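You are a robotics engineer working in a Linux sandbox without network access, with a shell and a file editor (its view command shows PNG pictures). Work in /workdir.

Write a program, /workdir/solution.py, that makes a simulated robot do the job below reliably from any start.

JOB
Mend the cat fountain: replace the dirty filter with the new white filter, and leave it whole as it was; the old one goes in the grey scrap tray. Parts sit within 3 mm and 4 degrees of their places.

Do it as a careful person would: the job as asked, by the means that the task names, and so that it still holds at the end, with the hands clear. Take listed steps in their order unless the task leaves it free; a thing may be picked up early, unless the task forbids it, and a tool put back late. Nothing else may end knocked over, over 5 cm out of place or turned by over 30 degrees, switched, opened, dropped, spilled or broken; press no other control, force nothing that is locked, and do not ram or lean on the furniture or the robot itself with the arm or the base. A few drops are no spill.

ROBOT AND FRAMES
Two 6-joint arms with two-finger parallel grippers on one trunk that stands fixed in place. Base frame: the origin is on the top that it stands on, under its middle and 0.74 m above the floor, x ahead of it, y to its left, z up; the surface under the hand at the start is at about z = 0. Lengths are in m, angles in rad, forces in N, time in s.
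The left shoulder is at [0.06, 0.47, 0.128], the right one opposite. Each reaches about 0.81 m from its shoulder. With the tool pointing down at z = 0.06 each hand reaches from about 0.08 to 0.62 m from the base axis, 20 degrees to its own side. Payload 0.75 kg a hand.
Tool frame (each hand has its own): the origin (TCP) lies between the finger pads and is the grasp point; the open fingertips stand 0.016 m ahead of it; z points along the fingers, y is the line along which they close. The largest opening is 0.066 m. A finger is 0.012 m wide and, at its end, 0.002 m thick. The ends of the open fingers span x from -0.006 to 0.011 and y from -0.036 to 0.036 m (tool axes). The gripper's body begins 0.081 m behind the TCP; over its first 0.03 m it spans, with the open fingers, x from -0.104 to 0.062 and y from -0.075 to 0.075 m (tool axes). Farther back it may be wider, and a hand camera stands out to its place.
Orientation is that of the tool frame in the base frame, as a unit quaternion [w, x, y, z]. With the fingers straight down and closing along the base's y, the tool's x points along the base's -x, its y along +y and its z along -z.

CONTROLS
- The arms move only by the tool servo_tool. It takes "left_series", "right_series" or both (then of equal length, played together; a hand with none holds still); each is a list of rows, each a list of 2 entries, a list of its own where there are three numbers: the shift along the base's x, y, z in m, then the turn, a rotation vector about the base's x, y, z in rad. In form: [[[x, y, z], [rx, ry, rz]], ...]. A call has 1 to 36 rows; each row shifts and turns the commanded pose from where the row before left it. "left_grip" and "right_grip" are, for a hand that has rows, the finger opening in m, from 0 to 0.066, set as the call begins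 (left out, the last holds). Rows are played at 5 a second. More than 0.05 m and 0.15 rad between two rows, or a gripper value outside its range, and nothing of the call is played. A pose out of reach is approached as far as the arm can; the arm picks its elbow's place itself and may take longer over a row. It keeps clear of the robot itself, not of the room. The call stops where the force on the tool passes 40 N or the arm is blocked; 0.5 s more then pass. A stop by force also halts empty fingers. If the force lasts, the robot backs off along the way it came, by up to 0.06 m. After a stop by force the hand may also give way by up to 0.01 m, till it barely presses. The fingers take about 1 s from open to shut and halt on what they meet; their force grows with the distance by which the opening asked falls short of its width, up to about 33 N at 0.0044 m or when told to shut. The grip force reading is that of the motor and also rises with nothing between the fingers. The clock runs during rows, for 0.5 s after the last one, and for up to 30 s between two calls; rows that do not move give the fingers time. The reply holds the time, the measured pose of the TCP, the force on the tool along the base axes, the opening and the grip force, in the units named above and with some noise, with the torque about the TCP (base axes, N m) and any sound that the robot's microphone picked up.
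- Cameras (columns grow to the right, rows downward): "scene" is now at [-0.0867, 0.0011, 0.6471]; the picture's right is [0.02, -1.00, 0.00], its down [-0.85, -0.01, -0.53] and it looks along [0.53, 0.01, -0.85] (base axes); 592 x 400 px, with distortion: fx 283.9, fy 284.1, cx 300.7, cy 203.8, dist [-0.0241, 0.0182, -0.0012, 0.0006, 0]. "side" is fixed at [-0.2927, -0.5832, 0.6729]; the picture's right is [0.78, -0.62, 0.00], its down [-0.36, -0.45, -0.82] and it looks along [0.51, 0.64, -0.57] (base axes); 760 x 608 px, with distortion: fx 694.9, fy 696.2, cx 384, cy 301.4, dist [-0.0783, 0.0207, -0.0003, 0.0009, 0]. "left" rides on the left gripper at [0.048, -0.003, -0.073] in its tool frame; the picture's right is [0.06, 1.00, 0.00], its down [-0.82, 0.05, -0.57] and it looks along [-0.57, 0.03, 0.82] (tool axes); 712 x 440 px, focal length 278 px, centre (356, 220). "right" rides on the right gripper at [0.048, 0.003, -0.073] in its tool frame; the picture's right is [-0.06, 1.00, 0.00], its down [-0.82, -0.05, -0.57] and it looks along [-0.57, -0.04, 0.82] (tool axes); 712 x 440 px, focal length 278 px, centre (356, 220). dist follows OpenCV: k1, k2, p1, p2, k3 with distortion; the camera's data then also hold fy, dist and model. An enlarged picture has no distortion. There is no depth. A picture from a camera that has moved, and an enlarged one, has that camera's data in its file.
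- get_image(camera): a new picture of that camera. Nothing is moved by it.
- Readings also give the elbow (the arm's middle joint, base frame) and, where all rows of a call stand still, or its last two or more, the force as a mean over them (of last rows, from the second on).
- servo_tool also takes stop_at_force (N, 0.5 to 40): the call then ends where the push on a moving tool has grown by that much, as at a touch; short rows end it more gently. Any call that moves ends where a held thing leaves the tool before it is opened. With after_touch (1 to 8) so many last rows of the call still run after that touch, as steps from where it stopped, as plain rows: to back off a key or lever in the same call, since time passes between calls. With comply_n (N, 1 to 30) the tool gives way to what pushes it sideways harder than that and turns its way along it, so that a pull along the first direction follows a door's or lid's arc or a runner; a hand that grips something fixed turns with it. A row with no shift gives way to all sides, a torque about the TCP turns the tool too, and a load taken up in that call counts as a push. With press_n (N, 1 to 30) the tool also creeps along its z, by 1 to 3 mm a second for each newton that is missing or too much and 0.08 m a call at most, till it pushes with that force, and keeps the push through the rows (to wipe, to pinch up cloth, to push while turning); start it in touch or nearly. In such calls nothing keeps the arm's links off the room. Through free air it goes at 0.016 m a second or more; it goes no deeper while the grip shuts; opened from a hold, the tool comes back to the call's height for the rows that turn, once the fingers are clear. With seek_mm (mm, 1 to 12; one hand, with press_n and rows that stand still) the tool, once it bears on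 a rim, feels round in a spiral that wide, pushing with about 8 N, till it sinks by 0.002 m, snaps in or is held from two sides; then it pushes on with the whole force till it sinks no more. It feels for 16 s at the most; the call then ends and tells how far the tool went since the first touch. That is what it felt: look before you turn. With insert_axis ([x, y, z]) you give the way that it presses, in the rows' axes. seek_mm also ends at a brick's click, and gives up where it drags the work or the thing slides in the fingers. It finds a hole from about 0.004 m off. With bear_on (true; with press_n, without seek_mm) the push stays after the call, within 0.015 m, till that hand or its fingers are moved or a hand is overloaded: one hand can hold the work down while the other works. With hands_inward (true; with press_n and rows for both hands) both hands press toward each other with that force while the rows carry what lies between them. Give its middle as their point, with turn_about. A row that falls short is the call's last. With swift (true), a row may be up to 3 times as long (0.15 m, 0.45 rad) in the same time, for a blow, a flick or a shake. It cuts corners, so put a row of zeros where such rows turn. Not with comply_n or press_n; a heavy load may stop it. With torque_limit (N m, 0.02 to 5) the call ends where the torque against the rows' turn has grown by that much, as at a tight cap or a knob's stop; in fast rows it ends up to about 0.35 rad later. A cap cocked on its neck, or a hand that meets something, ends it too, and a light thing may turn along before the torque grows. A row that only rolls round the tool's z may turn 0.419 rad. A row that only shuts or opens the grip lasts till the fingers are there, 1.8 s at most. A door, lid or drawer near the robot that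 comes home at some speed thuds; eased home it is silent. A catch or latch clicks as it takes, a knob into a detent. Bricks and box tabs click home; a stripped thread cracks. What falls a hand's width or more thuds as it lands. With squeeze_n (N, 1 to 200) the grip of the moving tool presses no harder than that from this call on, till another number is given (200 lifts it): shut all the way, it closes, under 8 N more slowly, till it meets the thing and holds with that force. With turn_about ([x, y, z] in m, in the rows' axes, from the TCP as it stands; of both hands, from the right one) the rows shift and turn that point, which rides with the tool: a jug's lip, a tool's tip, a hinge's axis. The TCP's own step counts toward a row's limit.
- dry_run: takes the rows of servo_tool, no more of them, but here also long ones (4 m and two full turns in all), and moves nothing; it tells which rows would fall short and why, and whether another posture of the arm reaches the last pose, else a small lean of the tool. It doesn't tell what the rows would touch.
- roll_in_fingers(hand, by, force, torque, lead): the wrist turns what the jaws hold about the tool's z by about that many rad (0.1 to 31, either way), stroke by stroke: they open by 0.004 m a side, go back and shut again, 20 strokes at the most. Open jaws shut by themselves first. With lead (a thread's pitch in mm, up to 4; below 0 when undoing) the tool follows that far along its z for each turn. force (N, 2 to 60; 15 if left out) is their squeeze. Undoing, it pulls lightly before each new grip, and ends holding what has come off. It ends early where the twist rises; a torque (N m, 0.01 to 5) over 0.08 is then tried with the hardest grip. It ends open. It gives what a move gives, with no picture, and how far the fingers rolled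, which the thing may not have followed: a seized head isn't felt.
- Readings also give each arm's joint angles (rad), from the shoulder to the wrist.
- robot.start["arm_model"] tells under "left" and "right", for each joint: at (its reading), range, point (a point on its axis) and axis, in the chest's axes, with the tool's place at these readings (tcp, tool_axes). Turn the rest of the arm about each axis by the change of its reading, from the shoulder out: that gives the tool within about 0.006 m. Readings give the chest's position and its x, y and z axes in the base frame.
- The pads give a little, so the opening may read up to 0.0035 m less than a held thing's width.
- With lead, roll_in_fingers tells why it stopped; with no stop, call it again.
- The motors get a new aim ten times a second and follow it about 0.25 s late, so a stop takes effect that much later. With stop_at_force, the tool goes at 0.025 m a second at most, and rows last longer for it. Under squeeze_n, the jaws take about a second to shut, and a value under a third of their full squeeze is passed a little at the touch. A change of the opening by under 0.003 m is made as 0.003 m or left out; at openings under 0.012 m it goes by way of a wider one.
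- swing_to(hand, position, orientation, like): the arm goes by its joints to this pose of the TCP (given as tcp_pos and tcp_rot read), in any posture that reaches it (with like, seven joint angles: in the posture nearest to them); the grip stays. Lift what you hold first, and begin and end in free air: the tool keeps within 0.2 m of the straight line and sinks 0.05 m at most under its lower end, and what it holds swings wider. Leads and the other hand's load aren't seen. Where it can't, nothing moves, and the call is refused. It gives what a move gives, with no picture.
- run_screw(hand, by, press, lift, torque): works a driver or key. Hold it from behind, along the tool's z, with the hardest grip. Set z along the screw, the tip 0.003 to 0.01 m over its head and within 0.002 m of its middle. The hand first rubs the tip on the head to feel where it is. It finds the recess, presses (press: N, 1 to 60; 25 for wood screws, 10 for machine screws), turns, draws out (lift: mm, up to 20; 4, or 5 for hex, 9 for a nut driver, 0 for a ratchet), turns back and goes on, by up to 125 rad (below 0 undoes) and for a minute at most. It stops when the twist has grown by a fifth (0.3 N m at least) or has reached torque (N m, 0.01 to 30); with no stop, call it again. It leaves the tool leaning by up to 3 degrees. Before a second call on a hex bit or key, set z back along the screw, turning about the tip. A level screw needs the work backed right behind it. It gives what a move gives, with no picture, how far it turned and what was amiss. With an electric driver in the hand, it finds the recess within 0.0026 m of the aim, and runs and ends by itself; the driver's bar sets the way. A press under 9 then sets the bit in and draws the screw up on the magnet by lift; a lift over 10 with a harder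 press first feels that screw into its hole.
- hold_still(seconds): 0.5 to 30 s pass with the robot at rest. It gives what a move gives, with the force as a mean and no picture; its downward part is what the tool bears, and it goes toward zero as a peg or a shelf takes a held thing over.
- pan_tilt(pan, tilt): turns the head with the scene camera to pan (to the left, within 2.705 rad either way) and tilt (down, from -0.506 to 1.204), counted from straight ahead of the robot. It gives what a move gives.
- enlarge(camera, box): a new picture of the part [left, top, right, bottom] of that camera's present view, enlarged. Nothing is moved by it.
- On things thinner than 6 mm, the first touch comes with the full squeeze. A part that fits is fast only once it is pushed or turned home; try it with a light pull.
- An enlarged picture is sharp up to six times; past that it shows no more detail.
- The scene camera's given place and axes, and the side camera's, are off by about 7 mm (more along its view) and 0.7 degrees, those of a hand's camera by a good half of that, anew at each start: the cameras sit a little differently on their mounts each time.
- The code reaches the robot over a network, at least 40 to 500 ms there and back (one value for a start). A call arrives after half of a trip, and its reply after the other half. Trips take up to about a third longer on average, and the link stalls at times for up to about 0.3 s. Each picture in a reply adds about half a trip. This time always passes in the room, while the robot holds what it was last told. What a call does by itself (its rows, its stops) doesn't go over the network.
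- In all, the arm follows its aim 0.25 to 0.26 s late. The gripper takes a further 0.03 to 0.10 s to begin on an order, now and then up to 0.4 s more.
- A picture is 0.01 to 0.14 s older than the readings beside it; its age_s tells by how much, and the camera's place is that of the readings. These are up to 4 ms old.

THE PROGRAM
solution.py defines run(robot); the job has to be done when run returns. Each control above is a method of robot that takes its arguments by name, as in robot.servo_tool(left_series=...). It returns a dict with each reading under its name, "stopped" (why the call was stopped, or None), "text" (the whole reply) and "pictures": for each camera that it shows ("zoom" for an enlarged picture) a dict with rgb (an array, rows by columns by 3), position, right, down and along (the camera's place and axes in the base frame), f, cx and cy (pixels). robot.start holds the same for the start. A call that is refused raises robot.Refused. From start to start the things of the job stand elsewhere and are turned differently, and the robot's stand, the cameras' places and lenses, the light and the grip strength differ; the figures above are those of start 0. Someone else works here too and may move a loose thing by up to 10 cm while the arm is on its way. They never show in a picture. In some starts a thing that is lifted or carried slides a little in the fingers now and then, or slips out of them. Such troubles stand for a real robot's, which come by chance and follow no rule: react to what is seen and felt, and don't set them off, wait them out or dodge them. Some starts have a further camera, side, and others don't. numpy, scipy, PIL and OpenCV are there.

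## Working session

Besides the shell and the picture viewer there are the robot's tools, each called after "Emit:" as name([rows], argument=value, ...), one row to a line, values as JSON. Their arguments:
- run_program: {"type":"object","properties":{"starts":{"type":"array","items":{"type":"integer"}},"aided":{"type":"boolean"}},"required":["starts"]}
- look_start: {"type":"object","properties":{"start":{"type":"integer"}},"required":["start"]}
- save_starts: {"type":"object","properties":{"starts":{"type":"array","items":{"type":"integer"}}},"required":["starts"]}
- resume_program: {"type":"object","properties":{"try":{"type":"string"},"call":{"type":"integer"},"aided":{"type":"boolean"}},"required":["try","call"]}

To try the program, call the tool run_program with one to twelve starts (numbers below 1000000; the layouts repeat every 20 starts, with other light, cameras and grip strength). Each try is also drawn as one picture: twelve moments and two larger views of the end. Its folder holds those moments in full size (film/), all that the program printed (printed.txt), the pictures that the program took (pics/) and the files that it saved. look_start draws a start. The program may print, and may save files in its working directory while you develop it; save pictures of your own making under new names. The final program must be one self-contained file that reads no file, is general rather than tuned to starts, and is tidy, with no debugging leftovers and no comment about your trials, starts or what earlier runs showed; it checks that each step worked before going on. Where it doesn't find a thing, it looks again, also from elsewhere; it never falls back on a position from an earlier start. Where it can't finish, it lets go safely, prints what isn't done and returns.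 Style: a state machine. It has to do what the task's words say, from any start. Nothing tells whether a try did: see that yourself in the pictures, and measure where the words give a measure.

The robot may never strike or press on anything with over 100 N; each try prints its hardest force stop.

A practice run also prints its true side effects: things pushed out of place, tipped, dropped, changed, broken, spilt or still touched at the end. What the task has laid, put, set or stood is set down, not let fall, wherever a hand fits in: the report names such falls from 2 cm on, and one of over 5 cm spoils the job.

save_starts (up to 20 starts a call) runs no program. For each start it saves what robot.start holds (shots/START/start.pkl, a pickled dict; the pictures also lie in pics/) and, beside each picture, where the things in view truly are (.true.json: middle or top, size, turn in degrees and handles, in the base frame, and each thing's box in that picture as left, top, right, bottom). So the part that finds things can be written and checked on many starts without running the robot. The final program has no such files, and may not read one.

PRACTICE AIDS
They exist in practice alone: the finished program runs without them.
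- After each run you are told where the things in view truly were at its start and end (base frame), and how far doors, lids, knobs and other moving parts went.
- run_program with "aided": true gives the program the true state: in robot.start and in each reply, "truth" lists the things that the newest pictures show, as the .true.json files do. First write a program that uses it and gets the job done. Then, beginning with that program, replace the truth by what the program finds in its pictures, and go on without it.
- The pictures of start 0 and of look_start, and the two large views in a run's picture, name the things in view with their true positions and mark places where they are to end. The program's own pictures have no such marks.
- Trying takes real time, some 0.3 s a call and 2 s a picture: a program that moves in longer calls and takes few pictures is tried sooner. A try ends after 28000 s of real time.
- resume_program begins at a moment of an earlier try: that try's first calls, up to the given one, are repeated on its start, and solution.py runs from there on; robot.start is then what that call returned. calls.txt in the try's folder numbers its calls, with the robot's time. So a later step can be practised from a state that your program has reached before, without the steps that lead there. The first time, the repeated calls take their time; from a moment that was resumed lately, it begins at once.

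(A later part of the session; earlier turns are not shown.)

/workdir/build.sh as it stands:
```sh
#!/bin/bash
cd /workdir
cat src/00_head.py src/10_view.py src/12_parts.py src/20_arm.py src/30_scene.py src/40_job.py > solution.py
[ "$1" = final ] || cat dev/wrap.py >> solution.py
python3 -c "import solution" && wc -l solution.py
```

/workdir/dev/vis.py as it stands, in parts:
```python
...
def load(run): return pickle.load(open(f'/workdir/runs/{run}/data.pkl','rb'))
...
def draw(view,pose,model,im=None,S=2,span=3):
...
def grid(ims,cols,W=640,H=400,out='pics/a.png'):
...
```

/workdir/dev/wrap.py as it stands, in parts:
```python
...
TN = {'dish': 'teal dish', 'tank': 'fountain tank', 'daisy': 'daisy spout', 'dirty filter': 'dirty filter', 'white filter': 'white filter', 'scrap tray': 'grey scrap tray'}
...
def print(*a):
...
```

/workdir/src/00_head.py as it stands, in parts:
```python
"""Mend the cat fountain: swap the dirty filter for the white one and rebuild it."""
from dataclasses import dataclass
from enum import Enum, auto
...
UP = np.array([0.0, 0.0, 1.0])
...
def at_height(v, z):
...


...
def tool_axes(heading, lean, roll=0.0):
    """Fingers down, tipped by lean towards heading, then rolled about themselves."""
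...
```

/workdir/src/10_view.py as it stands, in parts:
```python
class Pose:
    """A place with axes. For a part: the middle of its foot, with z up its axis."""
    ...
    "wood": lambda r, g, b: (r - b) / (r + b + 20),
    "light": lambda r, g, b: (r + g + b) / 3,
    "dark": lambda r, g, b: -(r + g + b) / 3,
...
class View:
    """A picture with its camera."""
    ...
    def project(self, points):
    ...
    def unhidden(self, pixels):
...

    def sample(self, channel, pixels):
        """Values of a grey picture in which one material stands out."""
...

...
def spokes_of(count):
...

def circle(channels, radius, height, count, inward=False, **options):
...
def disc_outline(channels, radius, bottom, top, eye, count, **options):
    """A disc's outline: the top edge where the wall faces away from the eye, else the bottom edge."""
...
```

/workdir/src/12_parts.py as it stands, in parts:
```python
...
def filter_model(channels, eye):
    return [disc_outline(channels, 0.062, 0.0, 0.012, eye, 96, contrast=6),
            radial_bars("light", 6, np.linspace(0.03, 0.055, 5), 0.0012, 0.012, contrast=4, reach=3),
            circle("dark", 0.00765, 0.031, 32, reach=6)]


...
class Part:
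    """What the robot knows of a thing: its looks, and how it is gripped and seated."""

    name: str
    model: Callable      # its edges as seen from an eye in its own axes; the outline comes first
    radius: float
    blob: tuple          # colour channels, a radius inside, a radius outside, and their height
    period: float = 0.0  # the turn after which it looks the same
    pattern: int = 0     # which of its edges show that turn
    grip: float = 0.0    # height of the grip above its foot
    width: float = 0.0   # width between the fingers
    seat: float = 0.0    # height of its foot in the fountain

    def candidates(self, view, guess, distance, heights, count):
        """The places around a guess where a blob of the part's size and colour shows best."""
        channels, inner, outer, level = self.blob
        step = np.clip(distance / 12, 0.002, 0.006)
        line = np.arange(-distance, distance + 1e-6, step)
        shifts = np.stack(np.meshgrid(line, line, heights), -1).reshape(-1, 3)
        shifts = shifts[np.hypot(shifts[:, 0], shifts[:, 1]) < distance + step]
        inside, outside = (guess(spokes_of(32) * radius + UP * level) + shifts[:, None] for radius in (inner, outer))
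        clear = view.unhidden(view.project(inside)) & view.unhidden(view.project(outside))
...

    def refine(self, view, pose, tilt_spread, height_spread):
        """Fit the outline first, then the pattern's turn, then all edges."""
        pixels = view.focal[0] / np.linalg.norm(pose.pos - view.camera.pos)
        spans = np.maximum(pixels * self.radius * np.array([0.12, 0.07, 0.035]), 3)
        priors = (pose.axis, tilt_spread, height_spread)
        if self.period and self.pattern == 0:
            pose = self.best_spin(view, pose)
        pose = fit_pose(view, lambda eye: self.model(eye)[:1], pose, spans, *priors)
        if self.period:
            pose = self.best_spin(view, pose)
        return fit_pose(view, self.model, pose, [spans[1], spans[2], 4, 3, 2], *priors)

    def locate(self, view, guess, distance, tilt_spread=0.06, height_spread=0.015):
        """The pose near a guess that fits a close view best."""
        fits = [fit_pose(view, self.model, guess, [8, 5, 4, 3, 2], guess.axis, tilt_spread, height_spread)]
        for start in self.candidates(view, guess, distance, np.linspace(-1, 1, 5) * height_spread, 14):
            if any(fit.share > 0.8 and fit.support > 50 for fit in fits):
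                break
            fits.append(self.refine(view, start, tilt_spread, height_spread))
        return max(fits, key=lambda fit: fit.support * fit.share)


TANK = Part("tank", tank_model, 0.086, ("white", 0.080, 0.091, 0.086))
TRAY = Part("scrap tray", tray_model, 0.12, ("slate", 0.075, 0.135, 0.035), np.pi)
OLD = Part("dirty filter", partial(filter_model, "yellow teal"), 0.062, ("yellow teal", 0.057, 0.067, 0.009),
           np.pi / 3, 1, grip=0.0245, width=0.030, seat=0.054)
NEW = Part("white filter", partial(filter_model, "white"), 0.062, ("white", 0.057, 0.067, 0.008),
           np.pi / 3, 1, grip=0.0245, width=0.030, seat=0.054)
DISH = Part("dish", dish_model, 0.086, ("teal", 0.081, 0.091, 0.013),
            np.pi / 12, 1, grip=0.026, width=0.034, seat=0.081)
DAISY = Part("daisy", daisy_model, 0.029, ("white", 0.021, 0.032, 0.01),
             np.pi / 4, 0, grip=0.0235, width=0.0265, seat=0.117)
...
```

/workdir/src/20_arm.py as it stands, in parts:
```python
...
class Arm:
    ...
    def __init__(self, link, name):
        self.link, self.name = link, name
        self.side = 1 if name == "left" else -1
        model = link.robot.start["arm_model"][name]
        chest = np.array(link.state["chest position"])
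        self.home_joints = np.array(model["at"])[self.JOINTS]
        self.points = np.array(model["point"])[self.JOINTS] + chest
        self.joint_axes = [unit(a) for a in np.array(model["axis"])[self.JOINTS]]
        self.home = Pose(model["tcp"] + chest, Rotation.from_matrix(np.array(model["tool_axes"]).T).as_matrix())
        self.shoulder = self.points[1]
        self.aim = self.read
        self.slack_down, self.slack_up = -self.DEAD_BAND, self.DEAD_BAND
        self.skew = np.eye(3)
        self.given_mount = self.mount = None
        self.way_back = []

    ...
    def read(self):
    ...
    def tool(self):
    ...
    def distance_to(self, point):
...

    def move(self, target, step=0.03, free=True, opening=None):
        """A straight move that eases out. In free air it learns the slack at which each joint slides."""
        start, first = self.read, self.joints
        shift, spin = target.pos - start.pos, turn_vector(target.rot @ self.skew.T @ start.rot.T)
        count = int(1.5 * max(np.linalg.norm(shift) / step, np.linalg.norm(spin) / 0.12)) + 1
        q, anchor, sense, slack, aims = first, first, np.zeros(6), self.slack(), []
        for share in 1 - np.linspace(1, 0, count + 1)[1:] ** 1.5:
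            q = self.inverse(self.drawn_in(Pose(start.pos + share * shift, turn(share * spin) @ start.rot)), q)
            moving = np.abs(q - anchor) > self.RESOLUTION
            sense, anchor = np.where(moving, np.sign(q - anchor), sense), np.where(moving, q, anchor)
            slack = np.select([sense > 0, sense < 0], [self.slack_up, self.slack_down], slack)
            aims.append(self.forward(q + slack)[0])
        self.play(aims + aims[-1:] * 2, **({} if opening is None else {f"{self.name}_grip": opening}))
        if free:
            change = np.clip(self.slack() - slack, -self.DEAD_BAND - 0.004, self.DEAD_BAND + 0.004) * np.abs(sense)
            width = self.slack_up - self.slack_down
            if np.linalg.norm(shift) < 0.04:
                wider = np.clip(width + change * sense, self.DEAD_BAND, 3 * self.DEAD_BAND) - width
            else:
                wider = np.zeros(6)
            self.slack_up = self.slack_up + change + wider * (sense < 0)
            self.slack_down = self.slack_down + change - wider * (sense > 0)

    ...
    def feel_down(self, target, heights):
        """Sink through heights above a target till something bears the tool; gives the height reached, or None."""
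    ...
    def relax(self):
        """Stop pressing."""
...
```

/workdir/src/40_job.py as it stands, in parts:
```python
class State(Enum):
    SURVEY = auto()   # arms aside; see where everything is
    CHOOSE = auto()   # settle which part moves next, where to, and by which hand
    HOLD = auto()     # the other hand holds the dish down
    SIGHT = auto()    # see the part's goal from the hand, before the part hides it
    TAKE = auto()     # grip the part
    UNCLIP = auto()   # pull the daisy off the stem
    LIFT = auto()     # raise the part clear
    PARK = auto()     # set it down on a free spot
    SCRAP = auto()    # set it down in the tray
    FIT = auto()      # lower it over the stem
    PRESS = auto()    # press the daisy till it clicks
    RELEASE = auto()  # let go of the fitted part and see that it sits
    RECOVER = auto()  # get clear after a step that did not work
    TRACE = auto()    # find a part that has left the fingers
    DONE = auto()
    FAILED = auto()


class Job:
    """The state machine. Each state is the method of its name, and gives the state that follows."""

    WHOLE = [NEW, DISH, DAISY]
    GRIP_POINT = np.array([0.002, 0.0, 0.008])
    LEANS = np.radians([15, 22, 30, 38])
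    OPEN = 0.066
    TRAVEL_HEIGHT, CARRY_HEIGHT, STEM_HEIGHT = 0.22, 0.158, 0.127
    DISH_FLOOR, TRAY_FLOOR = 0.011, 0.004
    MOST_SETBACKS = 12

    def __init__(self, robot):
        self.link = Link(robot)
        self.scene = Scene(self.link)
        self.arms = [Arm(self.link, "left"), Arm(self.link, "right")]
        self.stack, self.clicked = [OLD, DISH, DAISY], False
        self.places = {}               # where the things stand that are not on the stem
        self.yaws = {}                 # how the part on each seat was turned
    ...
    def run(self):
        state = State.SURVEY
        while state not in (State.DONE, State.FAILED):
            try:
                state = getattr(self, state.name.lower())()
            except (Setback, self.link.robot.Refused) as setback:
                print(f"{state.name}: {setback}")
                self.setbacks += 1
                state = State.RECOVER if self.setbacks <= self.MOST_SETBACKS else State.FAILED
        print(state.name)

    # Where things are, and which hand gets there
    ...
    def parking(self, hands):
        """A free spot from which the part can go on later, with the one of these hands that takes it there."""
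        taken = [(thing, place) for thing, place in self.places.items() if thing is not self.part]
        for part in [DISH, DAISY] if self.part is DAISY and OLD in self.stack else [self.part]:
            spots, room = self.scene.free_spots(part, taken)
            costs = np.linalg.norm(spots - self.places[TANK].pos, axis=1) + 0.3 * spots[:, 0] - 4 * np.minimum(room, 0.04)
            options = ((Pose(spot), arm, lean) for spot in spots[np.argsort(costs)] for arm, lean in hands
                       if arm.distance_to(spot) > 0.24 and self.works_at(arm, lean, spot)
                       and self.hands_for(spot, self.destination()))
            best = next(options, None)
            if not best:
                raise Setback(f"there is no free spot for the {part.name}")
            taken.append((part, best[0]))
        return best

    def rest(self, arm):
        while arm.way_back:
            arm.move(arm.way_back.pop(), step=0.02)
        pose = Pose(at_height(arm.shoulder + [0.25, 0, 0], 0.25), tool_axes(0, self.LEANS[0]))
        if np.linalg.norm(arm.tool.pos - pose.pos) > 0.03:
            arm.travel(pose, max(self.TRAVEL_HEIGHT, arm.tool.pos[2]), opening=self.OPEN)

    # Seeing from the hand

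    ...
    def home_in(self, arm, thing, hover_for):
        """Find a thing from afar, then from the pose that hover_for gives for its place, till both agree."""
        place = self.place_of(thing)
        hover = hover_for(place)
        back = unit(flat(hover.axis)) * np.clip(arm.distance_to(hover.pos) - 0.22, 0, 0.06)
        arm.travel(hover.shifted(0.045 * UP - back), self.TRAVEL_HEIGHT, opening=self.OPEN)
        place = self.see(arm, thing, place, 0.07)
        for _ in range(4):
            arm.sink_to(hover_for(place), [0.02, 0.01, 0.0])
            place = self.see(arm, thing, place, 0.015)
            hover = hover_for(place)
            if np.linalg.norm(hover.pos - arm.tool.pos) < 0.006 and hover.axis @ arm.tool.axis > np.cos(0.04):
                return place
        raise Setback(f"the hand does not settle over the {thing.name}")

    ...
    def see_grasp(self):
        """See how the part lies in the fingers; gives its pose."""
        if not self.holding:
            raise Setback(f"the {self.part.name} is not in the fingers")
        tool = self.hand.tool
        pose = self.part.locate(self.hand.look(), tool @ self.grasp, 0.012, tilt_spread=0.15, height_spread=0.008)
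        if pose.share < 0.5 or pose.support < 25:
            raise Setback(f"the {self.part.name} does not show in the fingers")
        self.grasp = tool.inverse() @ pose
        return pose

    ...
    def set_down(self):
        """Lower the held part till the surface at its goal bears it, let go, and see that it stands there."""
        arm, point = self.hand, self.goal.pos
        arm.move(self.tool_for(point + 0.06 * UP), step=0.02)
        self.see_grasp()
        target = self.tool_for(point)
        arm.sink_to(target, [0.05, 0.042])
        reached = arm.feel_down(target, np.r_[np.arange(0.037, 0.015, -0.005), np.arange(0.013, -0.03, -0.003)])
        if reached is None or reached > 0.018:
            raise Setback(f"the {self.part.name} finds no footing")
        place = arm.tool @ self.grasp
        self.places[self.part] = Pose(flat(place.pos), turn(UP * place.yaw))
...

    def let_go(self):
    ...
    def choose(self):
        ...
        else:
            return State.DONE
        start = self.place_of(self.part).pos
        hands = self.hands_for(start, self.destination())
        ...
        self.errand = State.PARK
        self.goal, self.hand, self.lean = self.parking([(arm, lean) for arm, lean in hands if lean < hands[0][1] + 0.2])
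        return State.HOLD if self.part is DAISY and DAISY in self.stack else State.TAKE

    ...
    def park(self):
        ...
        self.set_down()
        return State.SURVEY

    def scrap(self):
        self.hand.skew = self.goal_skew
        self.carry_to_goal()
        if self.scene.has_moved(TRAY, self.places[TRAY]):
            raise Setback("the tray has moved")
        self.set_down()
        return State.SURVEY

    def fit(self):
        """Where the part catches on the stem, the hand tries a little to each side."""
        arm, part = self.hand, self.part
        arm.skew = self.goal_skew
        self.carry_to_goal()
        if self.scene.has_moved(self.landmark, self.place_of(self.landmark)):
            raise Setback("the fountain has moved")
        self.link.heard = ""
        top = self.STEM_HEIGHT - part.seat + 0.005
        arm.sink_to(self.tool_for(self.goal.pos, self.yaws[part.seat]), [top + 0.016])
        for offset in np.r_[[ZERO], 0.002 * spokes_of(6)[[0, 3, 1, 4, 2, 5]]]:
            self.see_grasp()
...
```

```bash
cd /workdir && sed -n 150,175p runs/019_start1/log.txt | cut -c1-200; cat > dev/replay.py <<'EOF'
exec(open('/workdir/dev/vis.py').read())
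PARTS={p.name:p for p in (TANK,TRAY,OLD,NEW,DISH,DAISY)}
def fits(run): return pickle.load(open(f'/workdir/runs/{run}/fits.pkl','rb'))
def view_of(f):
    pic=dict(f['pic']); pic['rgb']=cv2.imdecode(pic['rgb'],1)
    return View(pic,Pose(*f['cam']))
def show(items,cols=2,out='pics/a.png',W=712,H=440):
    ims=[]
    for run,i in items:
        f=fits(run)[i]; v=view_of(f); ims.append(draw(v,Pose(*f['pose']),PARTS[f['part']].model))
    grid(ims,cols,W,H,out)
EOF
python3 -c "
exec(open('dev/replay.py').read())
show([('019_start1',39),('019_start1',41),('019_start2',75),('019_start2',77)])"
```

```text
    #203 fit37 scene tank d0.03 sh 0.94 n 209 at (257.6 21.4 14.2) yaw 3 tilt 0.1 vsguess (-9.2 -0.5 14.2) err (-5.4 -0.6 13.7) 0.0s
    #204 fit38 scene scrap d0.03 sh 1.00 n 96 at (312.8 -286.1 19.2) yaw 0 tilt 0.3 vsguess (-12.8 9.2 19.2) err (-8.2 -0.1 18.7) 0.0s
    #205 fit39 scene dirty d0.03 sh 0.53 n 100 at (318.7 -289.4 11.4) yaw -63 tilt 3.4 vsguess (2.6 -9.0 11.4) err (2.7 -8.4 6.9) 0.3s
    #206 fit40 scene dirty d0.03 sh 0.24 n 45 at (608.4 42.3 -8.6) yaw 8 tilt 0.4 vsguess (2.4 -1.7 -8.6) err (292.4 323.3 -13.1) 0.3s
    #207 fit41 scene dirty d0.03 sh 0.94 n 177 at (258.7 262.1 17.9) yaw 26 tilt 0.3 vsguess (-11.3 -9.9 17.9) err (-57.3 543.1 13.4) 0.1s
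    #208 fit42 scene white d0.03 sh 0.94 n 177 at (259.2 262.5 17.0) yaw 26 tilt 0.3 vsguess (-9.4 -7.2 17.0) err (-7.8 0.5 16.5) 0.0s
    #209 fit43 scene dish d0.03 sh 0.91 n 276 at (91.5 161.5 16.3) yaw -15 tilt 0.3 vsguess (-4.7 -4.2 16.3) err (-8.5 -0.5 16.3) 0.0s
    #210 fit44 scene daisy d0.03 sh 1.00 n 84 at (143.1 -142.3 19.8) yaw 12 tilt 0.2 vsguess (-7.3 4.5 19.8) err (-8.9 -0.3 19.8) 0.0s
[349s #210] CHOOSE dirty filter right lean 15 open 0.0657 dirty (316.0 -281.0 4.5) y-118 t0
CHOOSE: there is no free spot for the dirty filter
[349s #210] RECOVER dirty filter right lean 15 open 0.0657 dirty (316.0 -281.0 4.5) y-118 t0
[349s #210] SURVEY dirty filter right lean 15 open 0.0657 dirty (316.0 -281.0 4.5) y-118 t0
    #212 fit45 scene tank d0.03 sh 0.96 n 214 at (257.6 21.5 14.3) yaw 3 tilt 0.1 vsguess (-8.8 -0.5 14.3) err (-5.4 -0.5 13.8) 0.0s
    #213 fit46 scene scrap d0.03 sh 1.00 n 96 at (312.8 -286.1 19.2) yaw 0 tilt 0.3 vsguess (-12.8 9.2 19.2) err (-8.2 -0.1 18.7) 0.0s
    #214 fit47 scene dirty d0.03 sh 0.94 n 177 at (258.6 262.0 18.1) yaw 26 tilt 0.3 vsguess (-10.0 -7.7 18.1) err (-57.4 543.0 13.6) 0.0s
    #215 fit48 scene white d0.03 sh 0.94 n 177 at (259.2 262.5 16.9) yaw 26 tilt 0.3 vsguess (-9.3 -7.2 16.9) err (-7.8 0.5 16.4) 0.0s
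    #216 fit49 scene dish d0.03 sh 0.91 n 277 at (91.4 161.5 16.4) yaw -15 tilt 0.3 vsguess (-4.7 -4.3 16.4) err (-8.6 -0.5 16.4) 0.0s
    #217 fit50 scene daisy d0.03 sh 1.00 n 84 at (143.1 -142.3 19.8) yaw 12 tilt 0.2 vsguess (-7.3 4.5 19.8) err (-8.9 -0.3 19.8) 0.0s
[349s #217] CHOOSE dirty filter right lean 15 open 0.0657 dirty (316.0 -281.0 4.5) y-118 t0
CHOOSE: there is no free spot for the dirty filter
[349s #217] RECOVER dirty filter right lean 15 open 0.0657 dirty (316.0 -281.0 4.5) y-118 t0
[349s #217] SURVEY dirty filter right lean 15 open 0.0657 dirty (316.0 -281.0 4.5) y-118 t0
    #219 fit51 scene tank d0.03 sh 0.95 n 211 at (257.7 21.4 14.2) yaw 3 tilt 0.1 vsguess (-8.9 -0.7 14.2) err (-5.3 -0.6 13.7) 0.0s
    #220 fit52 scene scrap d0.03 sh 1.00 n 96 at (312.9 -286.1 19.0) yaw 0 tilt 0.3 vsguess (-12.7 9.1 19.0) err (-8.1 -0.1 18.5) 0.0s
    #221 fit53 scene dirty d0.03 sh 0.93 n 175 at (258.6 262.0 18.0) yaw 26 tilt 0.3 vsguess (-10.0 -7.6 18.0) err (-57.4 543.0 13.5) 0.0s
    #222 fit54 scene white d0.03 sh 0.94 n 176 at (259.1 262.5 17.0) yaw 26 tilt 0.3 vsguess (-9.4 -7.2 17.0) err (-7.9 0.5 16.5) 0.0s
```

View /workdir/pics/a.png

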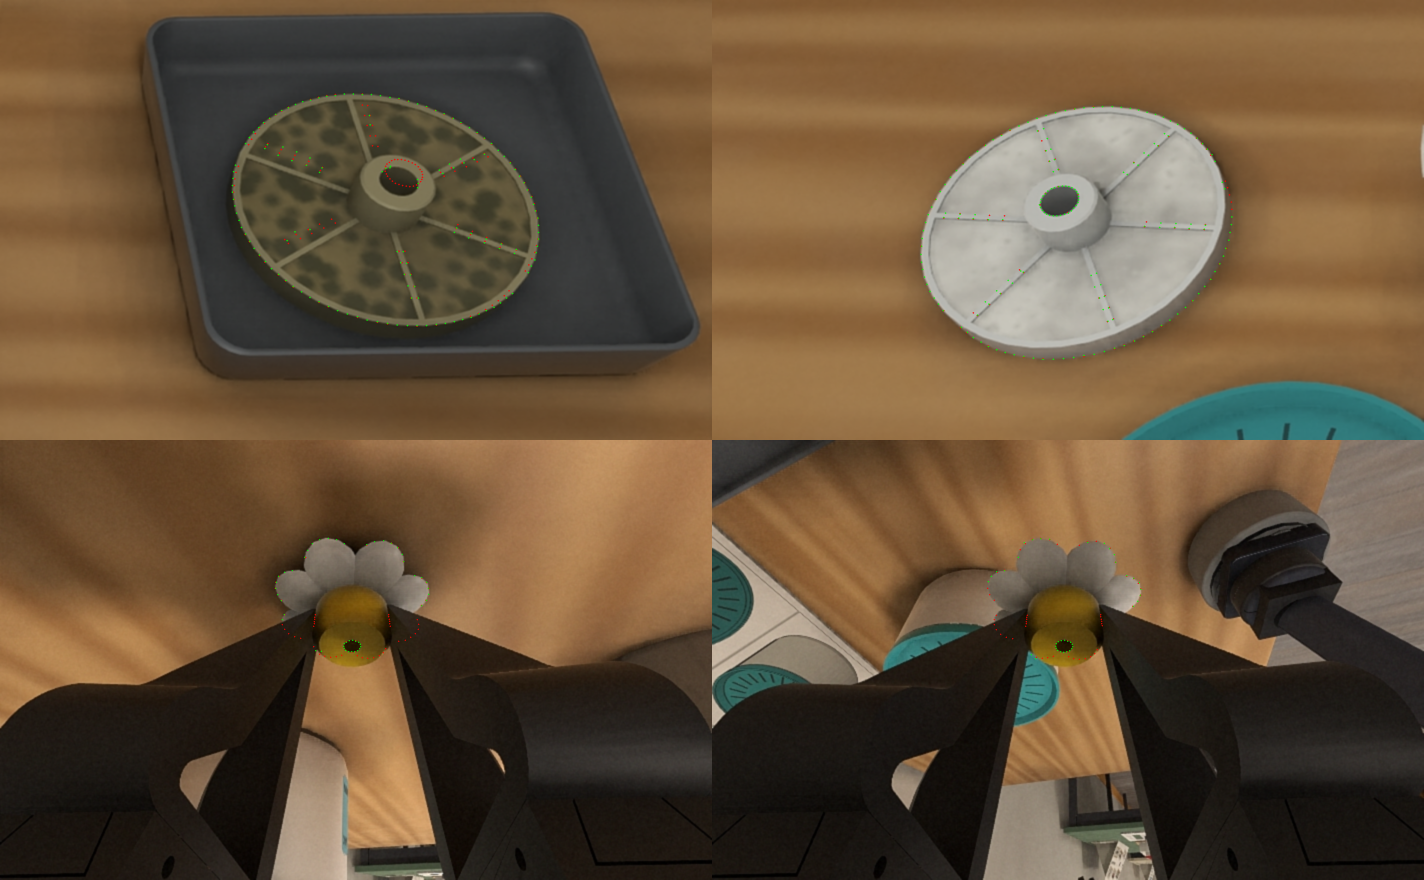

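```bash
cd /workdir && python3 - <<'EOF'
exec(open('dev/replay.py').read())
import glob
rows={}
for r in sorted(glob.glob('runs/01[679]_*/fits.pkl')):
    run=r.split('/')[1]
    for i,f in enumerate(fits(run)):
        if 'filter' not in f['part'] or f['share']<0.5: continue
        v=view_of(f); p=Pose(*f['pose'])
        t=f['truth'].get(TN[f['part']])
        if t is None or np.linalg.norm(np.array(t['centre'][:2])-p.pos[:2])>0.03: continue
        px=v.project(p(np.r_[spokes_of(32)*0.057,spokes_of(32)*0.04]+UP*0.012)); px=px[v.unhidden(px)]
        c=np.array([ndimage.map_coordinates(v.rgb[...,k],px.T[::-1],order=1) for k in range(3)])
        r_,g,b=c
        rows.setdefault((f['part'],'scene' if v.camera.pos[2]>0.55 else 'hand'),[]).append((np.median((g-b)/(g+b+10)),np.median(g),f['share'],f['support']))
for k,v in rows.items():
    v=np.array(v); print(k,len(v)); print(np.percentile(v,[0,5,50,95,100],axis=0).T)
EOF
```

```text
('white filter', 'scene') 43
[[  0.0078   0.0171   0.027    0.0508   0.051 ]
 [150.3054 162.2436 177.6887 210.7509 211.8562]
 [  0.6915   0.8241   0.9415   0.9681   0.984 ]
 [117.     144.3    177.     181.9    185.    ]]
('dirty filter', 'hand') 35
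[[  0.1134   0.1239   0.1623   0.1969   0.2006]
 [ 52.1426  64.9649  76.0956  87.6785  92.8648]
 [  0.6949   0.7537   0.9459   1.016    1.0426]
 [ 41.      49.      89.     137.8    167.    ]]
('white filter', 'hand') 49
[[ -0.0004   0.0007   0.0269   0.0446   0.0453]
 [129.2597 152.6331 172.221  205.8769 213.9285]
 [  0.7279   0.7983   0.887    0.9369   0.958 ]
 [ 97.     101.4    126.     164.6    167.    ]]
('dirty filter', 'scene') 14
[[  0.1564   0.1566   0.1601   0.1931   0.1932]
 [ 72.9096  75.3271  79.4641  87.392   87.5573]
 [  0.5319   0.7221   0.8511   0.9144   0.9628]
 [100.     135.75   160.     171.9    181.    ]]
```

```bash
cd /workdir && cp -r src dev/src_019 && python3 - <<'EOF'
import re
p='src/10_view.py'; s=open(p).read()
s=s.replace('''    "light": lambda''','''    "pale": lambda r, g, b: b / (g + 40),
    "light": lambda''')
open(p,'w').write(s)
p='src/12_parts.py'; s=open(p).read()
s=s.replace('''    return [disc_outline(channels, 0.062, 0.0, 0.012, eye, 96, contrast=6),
''','''    return [disc_outline(channels, 0.062, 0.0, 0.012, eye, 96, contrast=6),
            circle(channels + " light", 0.062, 0.012, 48, contrast=6),
''')
s=s.replace('''    model: Callable      # its edges as seen from an eye in its own axes; the outline comes first
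''','''    model: Callable      # its edges as seen from an eye in its own axes; outlines come first
''')
s=s.replace('''    seat: float = 0.0    # height of its foot in the fountain
''','''    seat: float = 0.0    # height of its foot in the fountain
    paleness: tuple = (-np.inf, np.inf)
''')
s=s.replace('''    def refine(self, view, pose, tilt_spread, height_spread):
        """Fit the outline first,''','''    def refine(self, view, pose, outline, tilt_spread, height_spread):
        """Fit an outline first,''')
s=s.replace("lambda eye: self.model(eye)[:1]","lambda eye: [self.model(eye)[outline]]")
s=s.replace('''            fits.append(self.refine(view, start, tilt_spread, height_spread))
        return max(fits, key=lambda fit: fit.support * fit.share)
''','''            fits += [self.refine(view, start, outline, tilt_spread, height_spread)
                     for outline in range(max(self.pattern, 1))]
        best = max(fits, key=lambda fit: fit.support * fit.share)
        face = view.project(best(spokes_of(32) * self.blob[1] + UP * self.blob[3]))
        face = face[view.unhidden(face)]
        if not len(face) or not self.paleness[0] < np.median(view.sample("pale", face)) < self.paleness[1]:
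            best.support = 0
        return best
''')
s=s.replace('''           np.pi / 3, 1, grip=0.0245, width=0.030, seat=0.054)
NEW''','''           np.pi / 3, 2, grip=0.0245, width=0.030, seat=0.054, paleness=(0.0, 0.6))
NEW''')
s=s.replace('''           np.pi / 3, 1, grip=0.0245, width=0.030, seat=0.054)
DISH''','''           np.pi / 3, 2, grip=0.0245, width=0.030, seat=0.054, paleness=(0.58, 2.0))
DISH''')
s=s.replace("# which of its edges show that turn","# which of its edges show that turn; those before are outlines")
open(p,'w').write(s)
EOF
cat > dev/refit.py <<'EOF'
# replay saved fits with the present models: python3 dev/refit.py 'glob' part
exec(open('/workdir/dev/replay.py').read())
import glob
rows={}
for r in sorted(glob.glob(f'/workdir/runs/{sys.argv[1]}/fits.pkl')):
    run=r.split('/')[-2]
    for i,f in enumerate(fits(run)):
        if sys.argv[2] not in f['part']: continue
        t=f['truth'].get(TN[f['part']]); g=Pose(*f['guess'])
        if t is None: continue
        v=view_of(f); part=PARTS[f['part']]; p=part.locate(v,g,f['distance'],**f['k']); old=Pose(*f['pose'])
        near=np.linalg.norm(np.array(t['centre'][:2])-g.pos[:2])<0.09
        face=v.project(p(spokes_of(32)*part.blob[1]+UP*part.blob[3])); face=face[v.unhidden(face)]
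        pale=np.median(v.sample('pale',face)) if len(face) else -1
        d=np.linalg.norm(p.pos-old.pos)*1e3
        if (near and (d>1.5 or p.share<0.65)) or (not near and p.share>0.4): print(run,i,f['part'],'near' if near else 'FAR',f"old {f['share']:.2f} {f['support']} new {p.share:.2f} {p.support} moved {d:.1f} pale {pale:.2f}")
        if near: rows.setdefault((f['part'],'scene' if v.camera.pos[2]>0.55 else 'hand'),[]).append((p.share,p.support,pale,d))
for k,v in rows.items():
    v=np.array(v); print(k,len(v)); print(np.percentile(v,[0,5,50,95,100],axis=0).T)
EOF
python3 dev/refit.py '01[679]_*' filter
```

```text
017_start7 1 white filter near old 0.89 168 new 0.94 222 moved 4.9 pale 0.80
019_start1 39 dirty filter near old 0.53 100 new 0.84 199 moved 17.9 pale 0.45
019_start7 2 white filter near old 0.69 130 new 0.94 223 moved 11.8 pale 0.81
('white filter', 'scene') 43
[[  0.7415   0.9072   0.9534   0.9746   0.9873]
 [143.     214.1    225.     229.9    233.    ]
 [  0.734    0.7407   0.7785   0.8083   0.8102]
 [  0.1655   0.1897   0.296    0.5397  11.847 ]]
('dirty filter', 'hand') 35
[[  0.7027   0.7729   0.937    1.       1.    ]
 [ 52.      58.7    105.     166.7    212.    ]
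 [  0.431    0.4367   0.475    0.515    0.5246]
 [  0.0025   0.0063   0.0212   0.1035   0.1979]]
('white filter', 'hand') 49
[[  0.7578   0.82     0.8924   0.9523   0.9653]
 [116.     122.8    158.     209.8    215.    ]
 [  0.7262   0.7359   0.7803   0.8143   0.8298]
 [  0.0023   0.0043   0.0107   0.0856   0.133 ]]
('dirty filter', 'scene') 14
[[  0.8432   0.8542   0.8856   0.9333   0.9746]
 [199.     201.6    209.     220.25   230.    ]
 [  0.432    0.4351   0.471    0.488    0.4881]
 [  0.0173   0.0243   0.2625   6.5575  17.8995]]
```

```bash
cd /workdir && python3 - <<'EOF'
p='src/12_parts.py'; s=open(p).read()
s=s.replace("paleness=(0.0, 0.6)","paleness=(0.0, 0.62)").replace("paleness=(0.58, 2.0)","paleness=(0.62, 2.0)")
open(p,'w').write(s)
p='src/00_head.py'; s=open(p).read()
s=s.replace("from dataclasses import","from contextlib import suppress\nfrom dataclasses import")
open(p,'w').write(s)
p='src/40_job.py'; s=open(p).read()
s=s.replace('''    DONE = auto()
    FAILED = auto()
''','''    GIVE_UP = auto()  # let go safely and tell what is not done
    END = auto()
''')
s=s.replace('''        while state not in (State.DONE, State.FAILED):
''','''        while state is not State.END:
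''')
s=s.replace('''State.RECOVER if self.setbacks <= self.MOST_SETBACKS else State.FAILED
        print(state.name)
''','''State.RECOVER if self.setbacks <= self.MOST_SETBACKS else State.GIVE_UP
''')
s=s.replace('''            return State.DONE
''','''            print("The fountain is whole with the white filter in it, and the dirty one is in the scrap tray.")
            return State.END
''')
s=s.replace("MOST_SETBACKS = 12","MOST_SETBACKS = 8")
s=s.replace('''        while arm.way_back:
            arm.move(arm.way_back.pop(), step=0.02)
        pose = Pose(at_height(arm.shoulder + [0.25, 0, 0], 0.25), tool_axes(0, self.LEANS[0]))
        if np.linalg.norm(arm.tool.pos - pose.pos) > 0.03:
''','''        while arm.way_back:
            arm.move(arm.way_back.pop(), step=0.02)
        pose = Pose(at_height(arm.shoulder + [0.25, 0, 0], 0.25), tool_axes(0, self.LEANS[0]))
        if arm.tool.rot[:, 1] @ np.cross(UP, arm.tool.pos - arm.shoulder) < 0:
            arm.forget_slack()
        if np.linalg.norm(arm.tool.pos - pose.pos) > 0.03:
''')
s=s.replace("< 0.006 and hover.axis @ arm.tool.axis > np.cos(0.04)","< 0.008 and hover.axis @ arm.tool.axis > np.cos(0.05)")
s=s.replace("if pose.share < 0.5 or pose.support < 25:","if pose.share < 0.35 or pose.support < 25:")
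s=s.replace('"""Lower the held part till the surface at its goal bears it, let go, and see that it stands there."""','"""Lower the held part till the surface at its goal bears it, and let go."""')
s=s.replace('''        self.goal, self.hand, self.lean = self.parking([(arm, lean) for arm, lean in hands if lean < hands[0][1] + 0.2])
''','''        self.goal, self.hand, self.lean = self.parking(hands)
''')
s=s.replace('''            options = ((Pose(spot), arm, lean) for spot in spots[np.argsort(costs)] for arm, lean in hands
                       if arm.distance_to(spot) > 0.24''','''            upright = [(arm, lean) for arm, lean in hands if lean < hands[0][1] + 0.2]
            options = ((Pose(spot), arm, lean) for group in (upright, hands) for spot in spots[np.argsort(costs)]
                       for arm, lean in group if arm.distance_to(spot) > 0.24''')
s=s.replace('''        return State.SURVEY


def run''','''        return State.SURVEY

    def give_up(self):
        troubles = (Setback, self.link.robot.Refused)
        if self.holding:
            with suppress(*troubles):
                self.hand.relax()
                self.hand.feel_down(self.hand.tool, -np.arange(0.0, self.hand.tool.pos[2], 0.004))
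        with suppress(*troubles):
            if self.grasp:
                self.let_go()
        for arm in (self.hand, self.helper):
            with suppress(*troubles):
                self.rest(arm)
        left = [f"fit the {part.name}" for i, part in enumerate(self.WHOLE) if self.stack[:i + 1] != self.WHOLE[:i + 1]]
        left += ["press the daisy home"] * (not self.clicked)
        print("Not done: " + ", ".join(["scrap the dirty filter"] * (not self.scrapped) + left or ["the last check"]))
        return State.END


def run''')
open(p,'w').write(s)
p='src/20_arm.py'; s=open(p).read()
s=s.replace('''        self.slack_down, self.slack_up = -self.DEAD_BAND, self.DEAD_BAND
        self.skew''','''        self.forget_slack()
        self.skew''')
s=s.replace('''    def move(self, target''','''    def forget_slack(self):
        self.slack_down, self.slack_up = -self.DEAD_BAND, self.DEAD_BAND

    def move(self, target''')
open(p,'w').write(s)
EOF
grep -n "rot\[:, 1\]" src/40_job.py; python3 - <<'EOF'
import sys; sys.path.insert(0,'/workdir')
exec(open('/workdir/src/00_head.py').read())
for h,roll in ((0,0),(-1.1,0),(-1.5,np.pi)):
    R=tool_axes(h,0.5,roll); d=np.array([np.cos(h),np.sin(h),0]); print(R[:,1]@np.cross(UP,d))
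EOF
./build.sh
```

```text
117:        if arm.tool.rot[:, 1] @ np.cross(UP, arm.tool.pos - arm.shoulder) < 0:
0.9999999999999999
0.9999999999999999
-0.9999999999999998
1215 solution.py
```

Emit:
run_program(starts=[8,10,11,12,13,14,15,16,17,18,19,2], aided=true)

```text
start 8: the program ran to its end; ended at 640 s after 440 calls; force stops 0; side effects: none; picture: runs/020_start8/film.png
truly, at the start (base frame, m): fountain tank middle [0.216, -0.113, 0.064], turned -85.0 degrees; white filter middle [0.142, 0.1, 0.016], turned -112.0 degrees; teal dish middle [0.216, -0.113, 0.098], turned -85.0 degrees; daisy spout middle [0.216, -0.113, 0.131], turned -85.0 degrees; scrap top [0.286, -0.392, 0.004], turned -90.0 degrees; grey scrap tray middle [0.286, -0.392, 0.018], turned -90.0 degrees; leaflet middle [0.508, -0.087, 0.133], turned -85.0 degrees
truly, at the end (base frame, m): fountain tank middle [0.216, -0.115, 0.064], turned -86.0 degrees; white filter middle [0.217, -0.115, 0.069], turned -147.0 degrees; teal dish middle [0.217, -0.115, 0.098], turned -87.0 degrees; daisy spout middle [0.216, -0.115, 0.131], turned -85.0 degrees; dirty filter middle [0.287, -0.397, 0.02], turned -140.0 degrees; scrap top [0.286, -0.392, 0.004], turned -90.0 degrees; grey scrap tray middle [0.286, -0.392, 0.018], turned -90.0 degrees
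LIFT: the right arm stopped in row 10 (right hand): the held thing left the tool; the commanded pose is now the measured one
The fountain is whole with the white filter in it, and the dirty one is in the scrap tray.

start 10: the program ran to its end; ended at 838 s after 687 calls; force stops 0; side effects: cf filter old was dropped, not set down; picture: runs/020_start10/film.png
truly, at the start (base frame, m): fountain tank middle [0.242, -0.02, 0.064], turned -76.0 degrees; white filter middle [0.311, 0.219, 0.016], turned -90.0 degrees; teal dish middle [0.242, -0.02, 0.098], turned -76.0 degrees; daisy spout middle [0.242, -0.02, 0.131], turned -76.0 degrees; scrap top [0.321, -0.286, 0.004], turned -90.0 degrees; leaflet middle [0.527, 0.049, 0.133], turned -76.0 degrees; grey scrap tray middle [0.321, -0.286, 0.018], turned -90.0 degrees
truly, at the end (base frame, m): fountain tank middle [0.242, -0.02, 0.064], turned -76.0 degrees; white filter middle [0.311, 0.219, 0.016], turned -90.0 degrees; teal dish middle [0.098, -0.165, 0.017], turned -61.0 degrees; daisy spout middle [0.137, 0.142, 0.014], turned -85.0 degrees; dirty filter middle [0.227, -0.136, 0.06], turned -30.0 degrees; scrap top [0.321, -0.286, 0.004], turned -90.0 degrees; grey scrap tray middle [0.321, -0.286, 0.018], turned -90.0 degrees
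LIFT: the right arm stopped in row 7 (right hand): the held thing left the tool; the commanded pose is now the measured one
SCRAP: the right arm stopped in row 5 (right hand): the held thing left the tool; the commanded pose is now the measured one
TAKE: the dirty filter is not in the fingers
TAKE: the dirty filter is not in the fingers
TAKE: the dirty filter is not in the fingers
TAKE: the dirty filter is not in the fingers
TAKE: the dirty filter is not in the fingers
TAKE: the dirty filter is not in the fingers
TAKE: the dirty filter is not in the fingers
Not done: scrap the dirty filter, fit the white filter, fit the dish, fit the daisy, press the daisy home

start 11: the program ran to its end; ended at 545 s after 370 calls; force stops 0; side effects: none; picture: runs/020_start11/film.png
truly, at the start (base frame, m): fountain tank middle [0.231, -0.06, 0.064], turned -81.0 degrees; white filter middle [0.255, 0.217, 0.016], turned -79.0 degrees; teal dish middle [0.231, -0.06, 0.098], turned -81.0 degrees; daisy spout middle [0.231, -0.06, 0.131], turned -81.0 degrees; scrap top [0.286, -0.321, 0.004], turned -90.0 degrees; leaflet middle [0.521, -0.015, 0.133], turned -81.0 degrees; grey scrap tray middle [0.286, -0.321, 0.018], turned -90.0 degrees
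truly, at the end (base frame, m): fountain tank middle [0.231, -0.057, 0.064], turned -80.0 degrees; white filter middle [0.232, -0.058, 0.069], turned -81.0 degrees; teal dish middle [0.231, -0.058, 0.098], turned -80.0 degrees; daisy spout middle [0.231, -0.057, 0.131], turned -81.0 degrees; dirty filter middle [0.28, -0.313, 0.02], turned -115.0 degrees; scrap top [0.286, -0.321, 0.004], turned -90.0 degrees; grey scrap tray middle [0.286, -0.321, 0.018], turned -90.0 degrees
The fountain is whole with the white filter in it, and the dirty one is in the scrap tray.

start 12: the program ran to its end; ended at 778 s after 550 calls; force stops 0; side effects: none; picture: runs/020_start12/film.png
truly, at the start (base frame, m): fountain tank middle [0.22, 0.151, 0.064], turned -93.0 degrees; white filter middle [0.187, 0.347, 0.016], turned -106.0 degrees; teal dish middle [0.22, 0.151, 0.098], turned -93.0 degrees; daisy spout middle [0.22, 0.151, 0.131], turned -93.0 degrees; scrap top [0.286, -0.179, 0.004], turned -90.0 degrees; leaflet middle [0.513, 0.138, 0.133], turned -93.0 degrees; grey scrap tray middle [0.286, -0.179, 0.018], turned -90.0 degrees
truly, at the end (base frame, m): fountain tank middle [0.22, 0.151, 0.064], turned -93.0 degrees; white filter middle [0.187, 0.347, 0.016], turned -106.0 degrees; teal dish middle [0.352, 0.428, 0.017], turned -37.0 degrees; daisy spout middle [0.065, 0.229, 0.014], turned -118.0 degrees; dirty filter middle [0.289, -0.18, 0.02], turned -97.0 degrees; scrap top [0.286, -0.179, 0.004], turned -90.0 degrees; grey scrap tray middle [0.286, -0.179, 0.018], turned -90.0 degrees; leaflet middle [0.513, 0.138, 0.133], turned -93.0 degrees
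TAKE: something is in the way over the white filter
TAKE: something is in the way over the white filter
TAKE: something is in the way over the white filter
TAKE: something is in the way over the white filter
TAKE: the hand does not settle over the white filter
TAKE: something is in the way over the white filter
TAKE: the hand does not settle over the white filter
TAKE: the hand does not settle over the white filter
TAKE: the hand does not settle over the white filter
Not done: fit the white filter, fit the dish, fit the daisy, press the daisy home

start 13: the program ran to its end; ended at 665 s after 381 calls; force stops 0; side effects: none; picture: runs/020_start13/film.png
truly, at the start (base frame, m): fountain tank middle [0.215, 0.086, 0.064], turned -99.0 degrees; white filter middle [0.304, 0.263, 0.016], turned -83.0 degrees; teal dish middle [0.215, 0.086, 0.098], turned -99.0 degrees; daisy spout middle [0.215, 0.086, 0.131], turned -99.0 degrees; scrap top [0.321, -0.286, 0.004], turned -90.0 degrees; leaflet middle [0.506, 0.043, 0.133], turned -99.0 degrees; grey scrap tray middle [0.321, -0.286, 0.018], turned -90.0 degrees
truly, at the end (base frame, m): fountain tank middle [0.215, 0.085, 0.064], turned -98.0 degrees; white filter middle [0.215, 0.085, 0.069], turned -97.0 degrees; teal dish middle [0.216, 0.085, 0.098], turned -97.0 degrees; daisy spout middle [0.215, 0.085, 0.131], turned -99.0 degrees; dirty filter middle [0.325, -0.292, 0.02], turned -136.0 degrees; scrap top [0.321, -0.286, 0.004], turned -90.0 degrees; grey scrap tray middle [0.321, -0.286, 0.018], turned -90.0 degrees
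The fountain is whole with the white filter in it, and the dirty one is in the scrap tray.

start 14: the program ran to its end; ended at 581 s after 363 calls; force stops 0; side effects: none; picture: runs/020_start14/film.png
truly, at the start (base frame, m): fountain tank middle [0.26, 0.063, 0.064], turned -92.0 degrees; white filter middle [0.19, 0.283, 0.016], turned -76.0 degrees; teal dish middle [0.26, 0.063, 0.098], turned -92.0 degrees; daisy spout middle [0.26, 0.063, 0.131], turned -92.0 degrees; scrap top [0.321, -0.215, 0.004], turned -90.0 degrees; grey scrap tray middle [0.321, -0.215, 0.018], turned -90.0 degrees; leaflet middle [0.554, 0.05, 0.133], turned -92.0 degrees
truly, at the end (base frame, m): fountain tank middle [0.26, 0.063, 0.064], turned -92.0 degrees; white filter middle [0.261, 0.062, 0.069], turned -91.0 degrees; teal dish middle [0.26, 0.062, 0.098], turned -89.0 degrees; daisy spout middle [0.26, 0.063, 0.131], turned -137.0 degrees; dirty filter middle [0.319, -0.212, 0.02], turned -116.0 degrees; scrap top [0.321, -0.215, 0.004], turned -90.0 degrees; grey scrap tray middle [0.321, -0.215, 0.018], turned -90.0 degrees
The fountain is whole with the white filter in it, and the dirty one is in the scrap tray.

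start 15: the program ran to its end; ended at 615 s after 373 calls; force stops 0; side effects: none; picture: runs/020_start15/film.png
truly, at the start (base frame, m): fountain tank middle [0.258, 0.048, 0.064], turned -99.0 degrees; white filter middle [0.311, 0.219, 0.016], turned -90.0 degrees; teal dish middle [0.258, 0.048, 0.098], turned -99.0 degrees; daisy spout middle [0.258, 0.048, 0.131], turned -99.0 degrees; scrap top [0.321, -0.286, 0.004], turned -90.0 degrees; grey scrap tray middle [0.321, -0.286, 0.018], turned -90.0 degrees; leaflet middle [0.548, 0.004, 0.133], turned -99.0 degrees
truly, at the end (base frame, m): fountain tank middle [0.258, 0.048, 0.064], turned -99.0 degrees; white filter middle [0.258, 0.048, 0.069], turned -101.0 degrees; teal dish middle [0.258, 0.048, 0.098], turned -97.0 degrees; daisy spout middle [0.258, 0.048, 0.131], turned -98.0 degrees; dirty filter middle [0.319, -0.281, 0.02], turned -123.0 degrees; scrap top [0.321, -0.286, 0.004], turned -90.0 degrees; grey scrap tray middle [0.321, -0.286, 0.018], turned -90.0 degrees
The fountain is whole with the white filter in it, and the dirty one is in the scrap tray.

start 16: the program ran to its end; ended at 541 s after 375 calls; force stops 0; side effects: none; picture: runs/020_start16/film.png
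truly, at the start (base frame, m): fountain tank middle [0.189, 0.073, 0.064], turned -104.0 degrees; white filter middle [0.272, 0.237, 0.016], turned -75.0 degrees; teal dish middle [0.189, 0.073, 0.098], turned -104.0 degrees; daisy spout middle [0.189, 0.073, 0.131], turned -104.0 degrees; scrap top [0.25, -0.286, 0.004], turned -90.0 degrees; leaflet middle [0.474, 0.004, 0.133], turned -104.0 degrees; grey scrap tray middle [0.25, -0.286, 0.018], turned -90.0 degrees
truly, at the end (base frame, m): fountain tank middle [0.189, 0.074, 0.064], turned -103.0 degrees; white filter middle [0.189, 0.073, 0.069], turned -102.0 degrees; teal dish middle [0.189, 0.073, 0.098], turned -103.0 degrees; daisy spout middle [0.189, 0.074, 0.131], turned -105.0 degrees; dirty filter middle [0.249, -0.27, 0.02], turned -131.0 degrees; scrap top [0.25, -0.286, 0.004], turned -90.0 degrees; grey scrap tray middle [0.25, -0.286, 0.018], turned -90.0 degrees
The fountain is whole with the white filter in it, and the dirty one is in the scrap tray.

start 17: the program ran to its end; ended at 626 s after 397 calls; force stops 0; side effects: none; picture: runs/020_start17/film.png
truly, at the start (base frame, m): fountain tank middle [0.259, 0.024, 0.064], turned -78.0 degrees; white filter middle [0.26, 0.252, 0.016], turned -123.0 degrees; teal dish middle [0.259, 0.024, 0.098], turned -78.0 degrees; daisy spout middle [0.259, 0.024, 0.131], turned -78.0 degrees; scrap top [0.321, -0.286, 0.004], turned -90.0 degrees; leaflet middle [0.547, 0.083, 0.133], turned -78.0 degrees; grey scrap tray middle [0.321, -0.286, 0.018], turned -90.0 degrees
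truly, at the end (base frame, m): fountain tank middle [0.259, 0.024, 0.064], turned -78.0 degrees; white filter middle [0.259, 0.023, 0.069], turned -136.0 degrees; teal dish middle [0.26, 0.024, 0.098], turned -93.0 degrees; daisy spout middle [0.259, 0.024, 0.131], turned -78.0 degrees; dirty filter middle [0.321, -0.284, 0.02], turned -113.0 degrees; scrap top [0.321, -0.286, 0.004], turned -90.0 degrees; grey scrap tray middle [0.321, -0.286, 0.018], turned -90.0 degrees
TAKE: the dish is not where it was
The fountain is whole with the white filter in it, and the dirty one is in the scrap tray.

start 18: the program ran to its end; ended at 576 s after 372 calls; force stops 0; side effects: none; picture: runs/020_start18/film.png
truly, at the start (base frame, m): fountain tank middle [0.284, -0.003, 0.064], turned -92.0 degrees; white filter middle [0.281, 0.258, 0.016], turned -57.0 degrees; teal dish middle [0.284, -0.003, 0.098], turned -92.0 degrees; daisy spout middle [0.284, -0.003, 0.131], turned -92.0 degrees; scrap top [0.321, -0.286, 0.004], turned -90.0 degrees; grey scrap tray middle [0.321, -0.286, 0.018], turned -90.0 degrees; leaflet middle [0.577, -0.013, 0.133], turned -92.0 degrees
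truly, at the end (base frame, m): fountain tank middle [0.283, 0.001, 0.064], turned -90.0 degrees; white filter middle [0.282, 0.001, 0.069], turned -94.0 degrees; teal dish middle [0.284, 0.002, 0.098], turned -90.0 degrees; daisy spout middle [0.283, 0.001, 0.131], turned -92.0 degrees; dirty filter middle [0.322, -0.285, 0.02], turned -120.0 degrees; scrap top [0.321, -0.286, 0.004], turned -90.0 degrees; grey scrap tray middle [0.321, -0.286, 0.018], turned -90.0 degrees
The fountain is whole with the white filter in it, and the dirty one is in the scrap tray.

start 19: the program ran to its end; ended at 658 s after 365 calls; force stops 0; side effects: none; picture: runs/020_start19/film.png
truly, at the start (base frame, m): fountain tank middle [0.25, -0.08, 0.064], turned -81.0 degrees; white filter middle [0.142, 0.118, 0.016], turned -80.0 degrees; teal dish middle [0.25, -0.08, 0.098], turned -81.0 degrees; daisy spout middle [0.25, -0.08, 0.131], turned -81.0 degrees; scrap top [0.286, -0.392, 0.004], turned -90.0 degrees; grey scrap tray middle [0.286, -0.392, 0.018], turned -90.0 degrees; leaflet middle [0.54, -0.036, 0.133], turned -81.0 degrees
truly, at the end (base frame, m): fountain tank middle [0.25, -0.077, 0.064], turned -80.0 degrees; white filter middle [0.251, -0.077, 0.069], turned -78.0 degrees; teal dish middle [0.25, -0.077, 0.098], turned -79.0 degrees; daisy spout middle [0.25, -0.077, 0.131], turned -82.0 degrees; dirty filter middle [0.282, -0.387, 0.02], turned -125.0 degrees; scrap top [0.286, -0.392, 0.004], turned -90.0 degrees; grey scrap tray middle [0.286, -0.392, 0.018], turned -90.0 degrees
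The fountain is whole with the white filter in it, and the dirty one is in the scrap tray.

start 2: the program ran to its end; ended at 772 s after 498 calls; force stops 0; side effects: none; picture: runs/020_start2/film.png
truly, at the start (base frame, m): fountain tank middle [0.286, 0.013, 0.064], turned -100.0 degrees; white filter middle [0.286, 0.26, 0.016], turned -125.0 degrees; teal dish middle [0.286, 0.013, 0.098], turned -100.0 degrees; daisy spout middle [0.286, 0.013, 0.131], turned -100.0 degrees; scrap top [0.321, -0.286, 0.004], turned -90.0 degrees; grey scrap tray middle [0.321, -0.286, 0.018], turned -90.0 degrees; leaflet middle [0.575, -0.04, 0.133], turned -100.0 degrees
truly, at the end (base frame, m): fountain tank middle [0.287, 0.011, 0.064], turned -100.0 degrees; white filter middle [0.286, 0.01, 0.069], turned -160.0 degrees; teal dish middle [0.287, 0.01, 0.098], turned -116.0 degrees; daisy spout middle [0.287, 0.011, 0.131], turned -100.0 degrees; dirty filter middle [0.321, -0.287, 0.02], turned -125.0 degrees; scrap top [0.321, -0.286, 0.004], turned -90.0 degrees; grey scrap tray middle [0.321, -0.286, 0.018], turned -90.0 degrees
LIFT: the right arm stopped in row 7 (right hand): the held thing left the tool; the commanded pose is now the measured one
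TAKE: the dish is not where it was
LIFT: the left arm stopped in row 5 (left hand): the held thing left the tool; the commanded pose is now the measured one
The fountain is whole with the white filter in it, and the dirty one is in the scrap tray.
```

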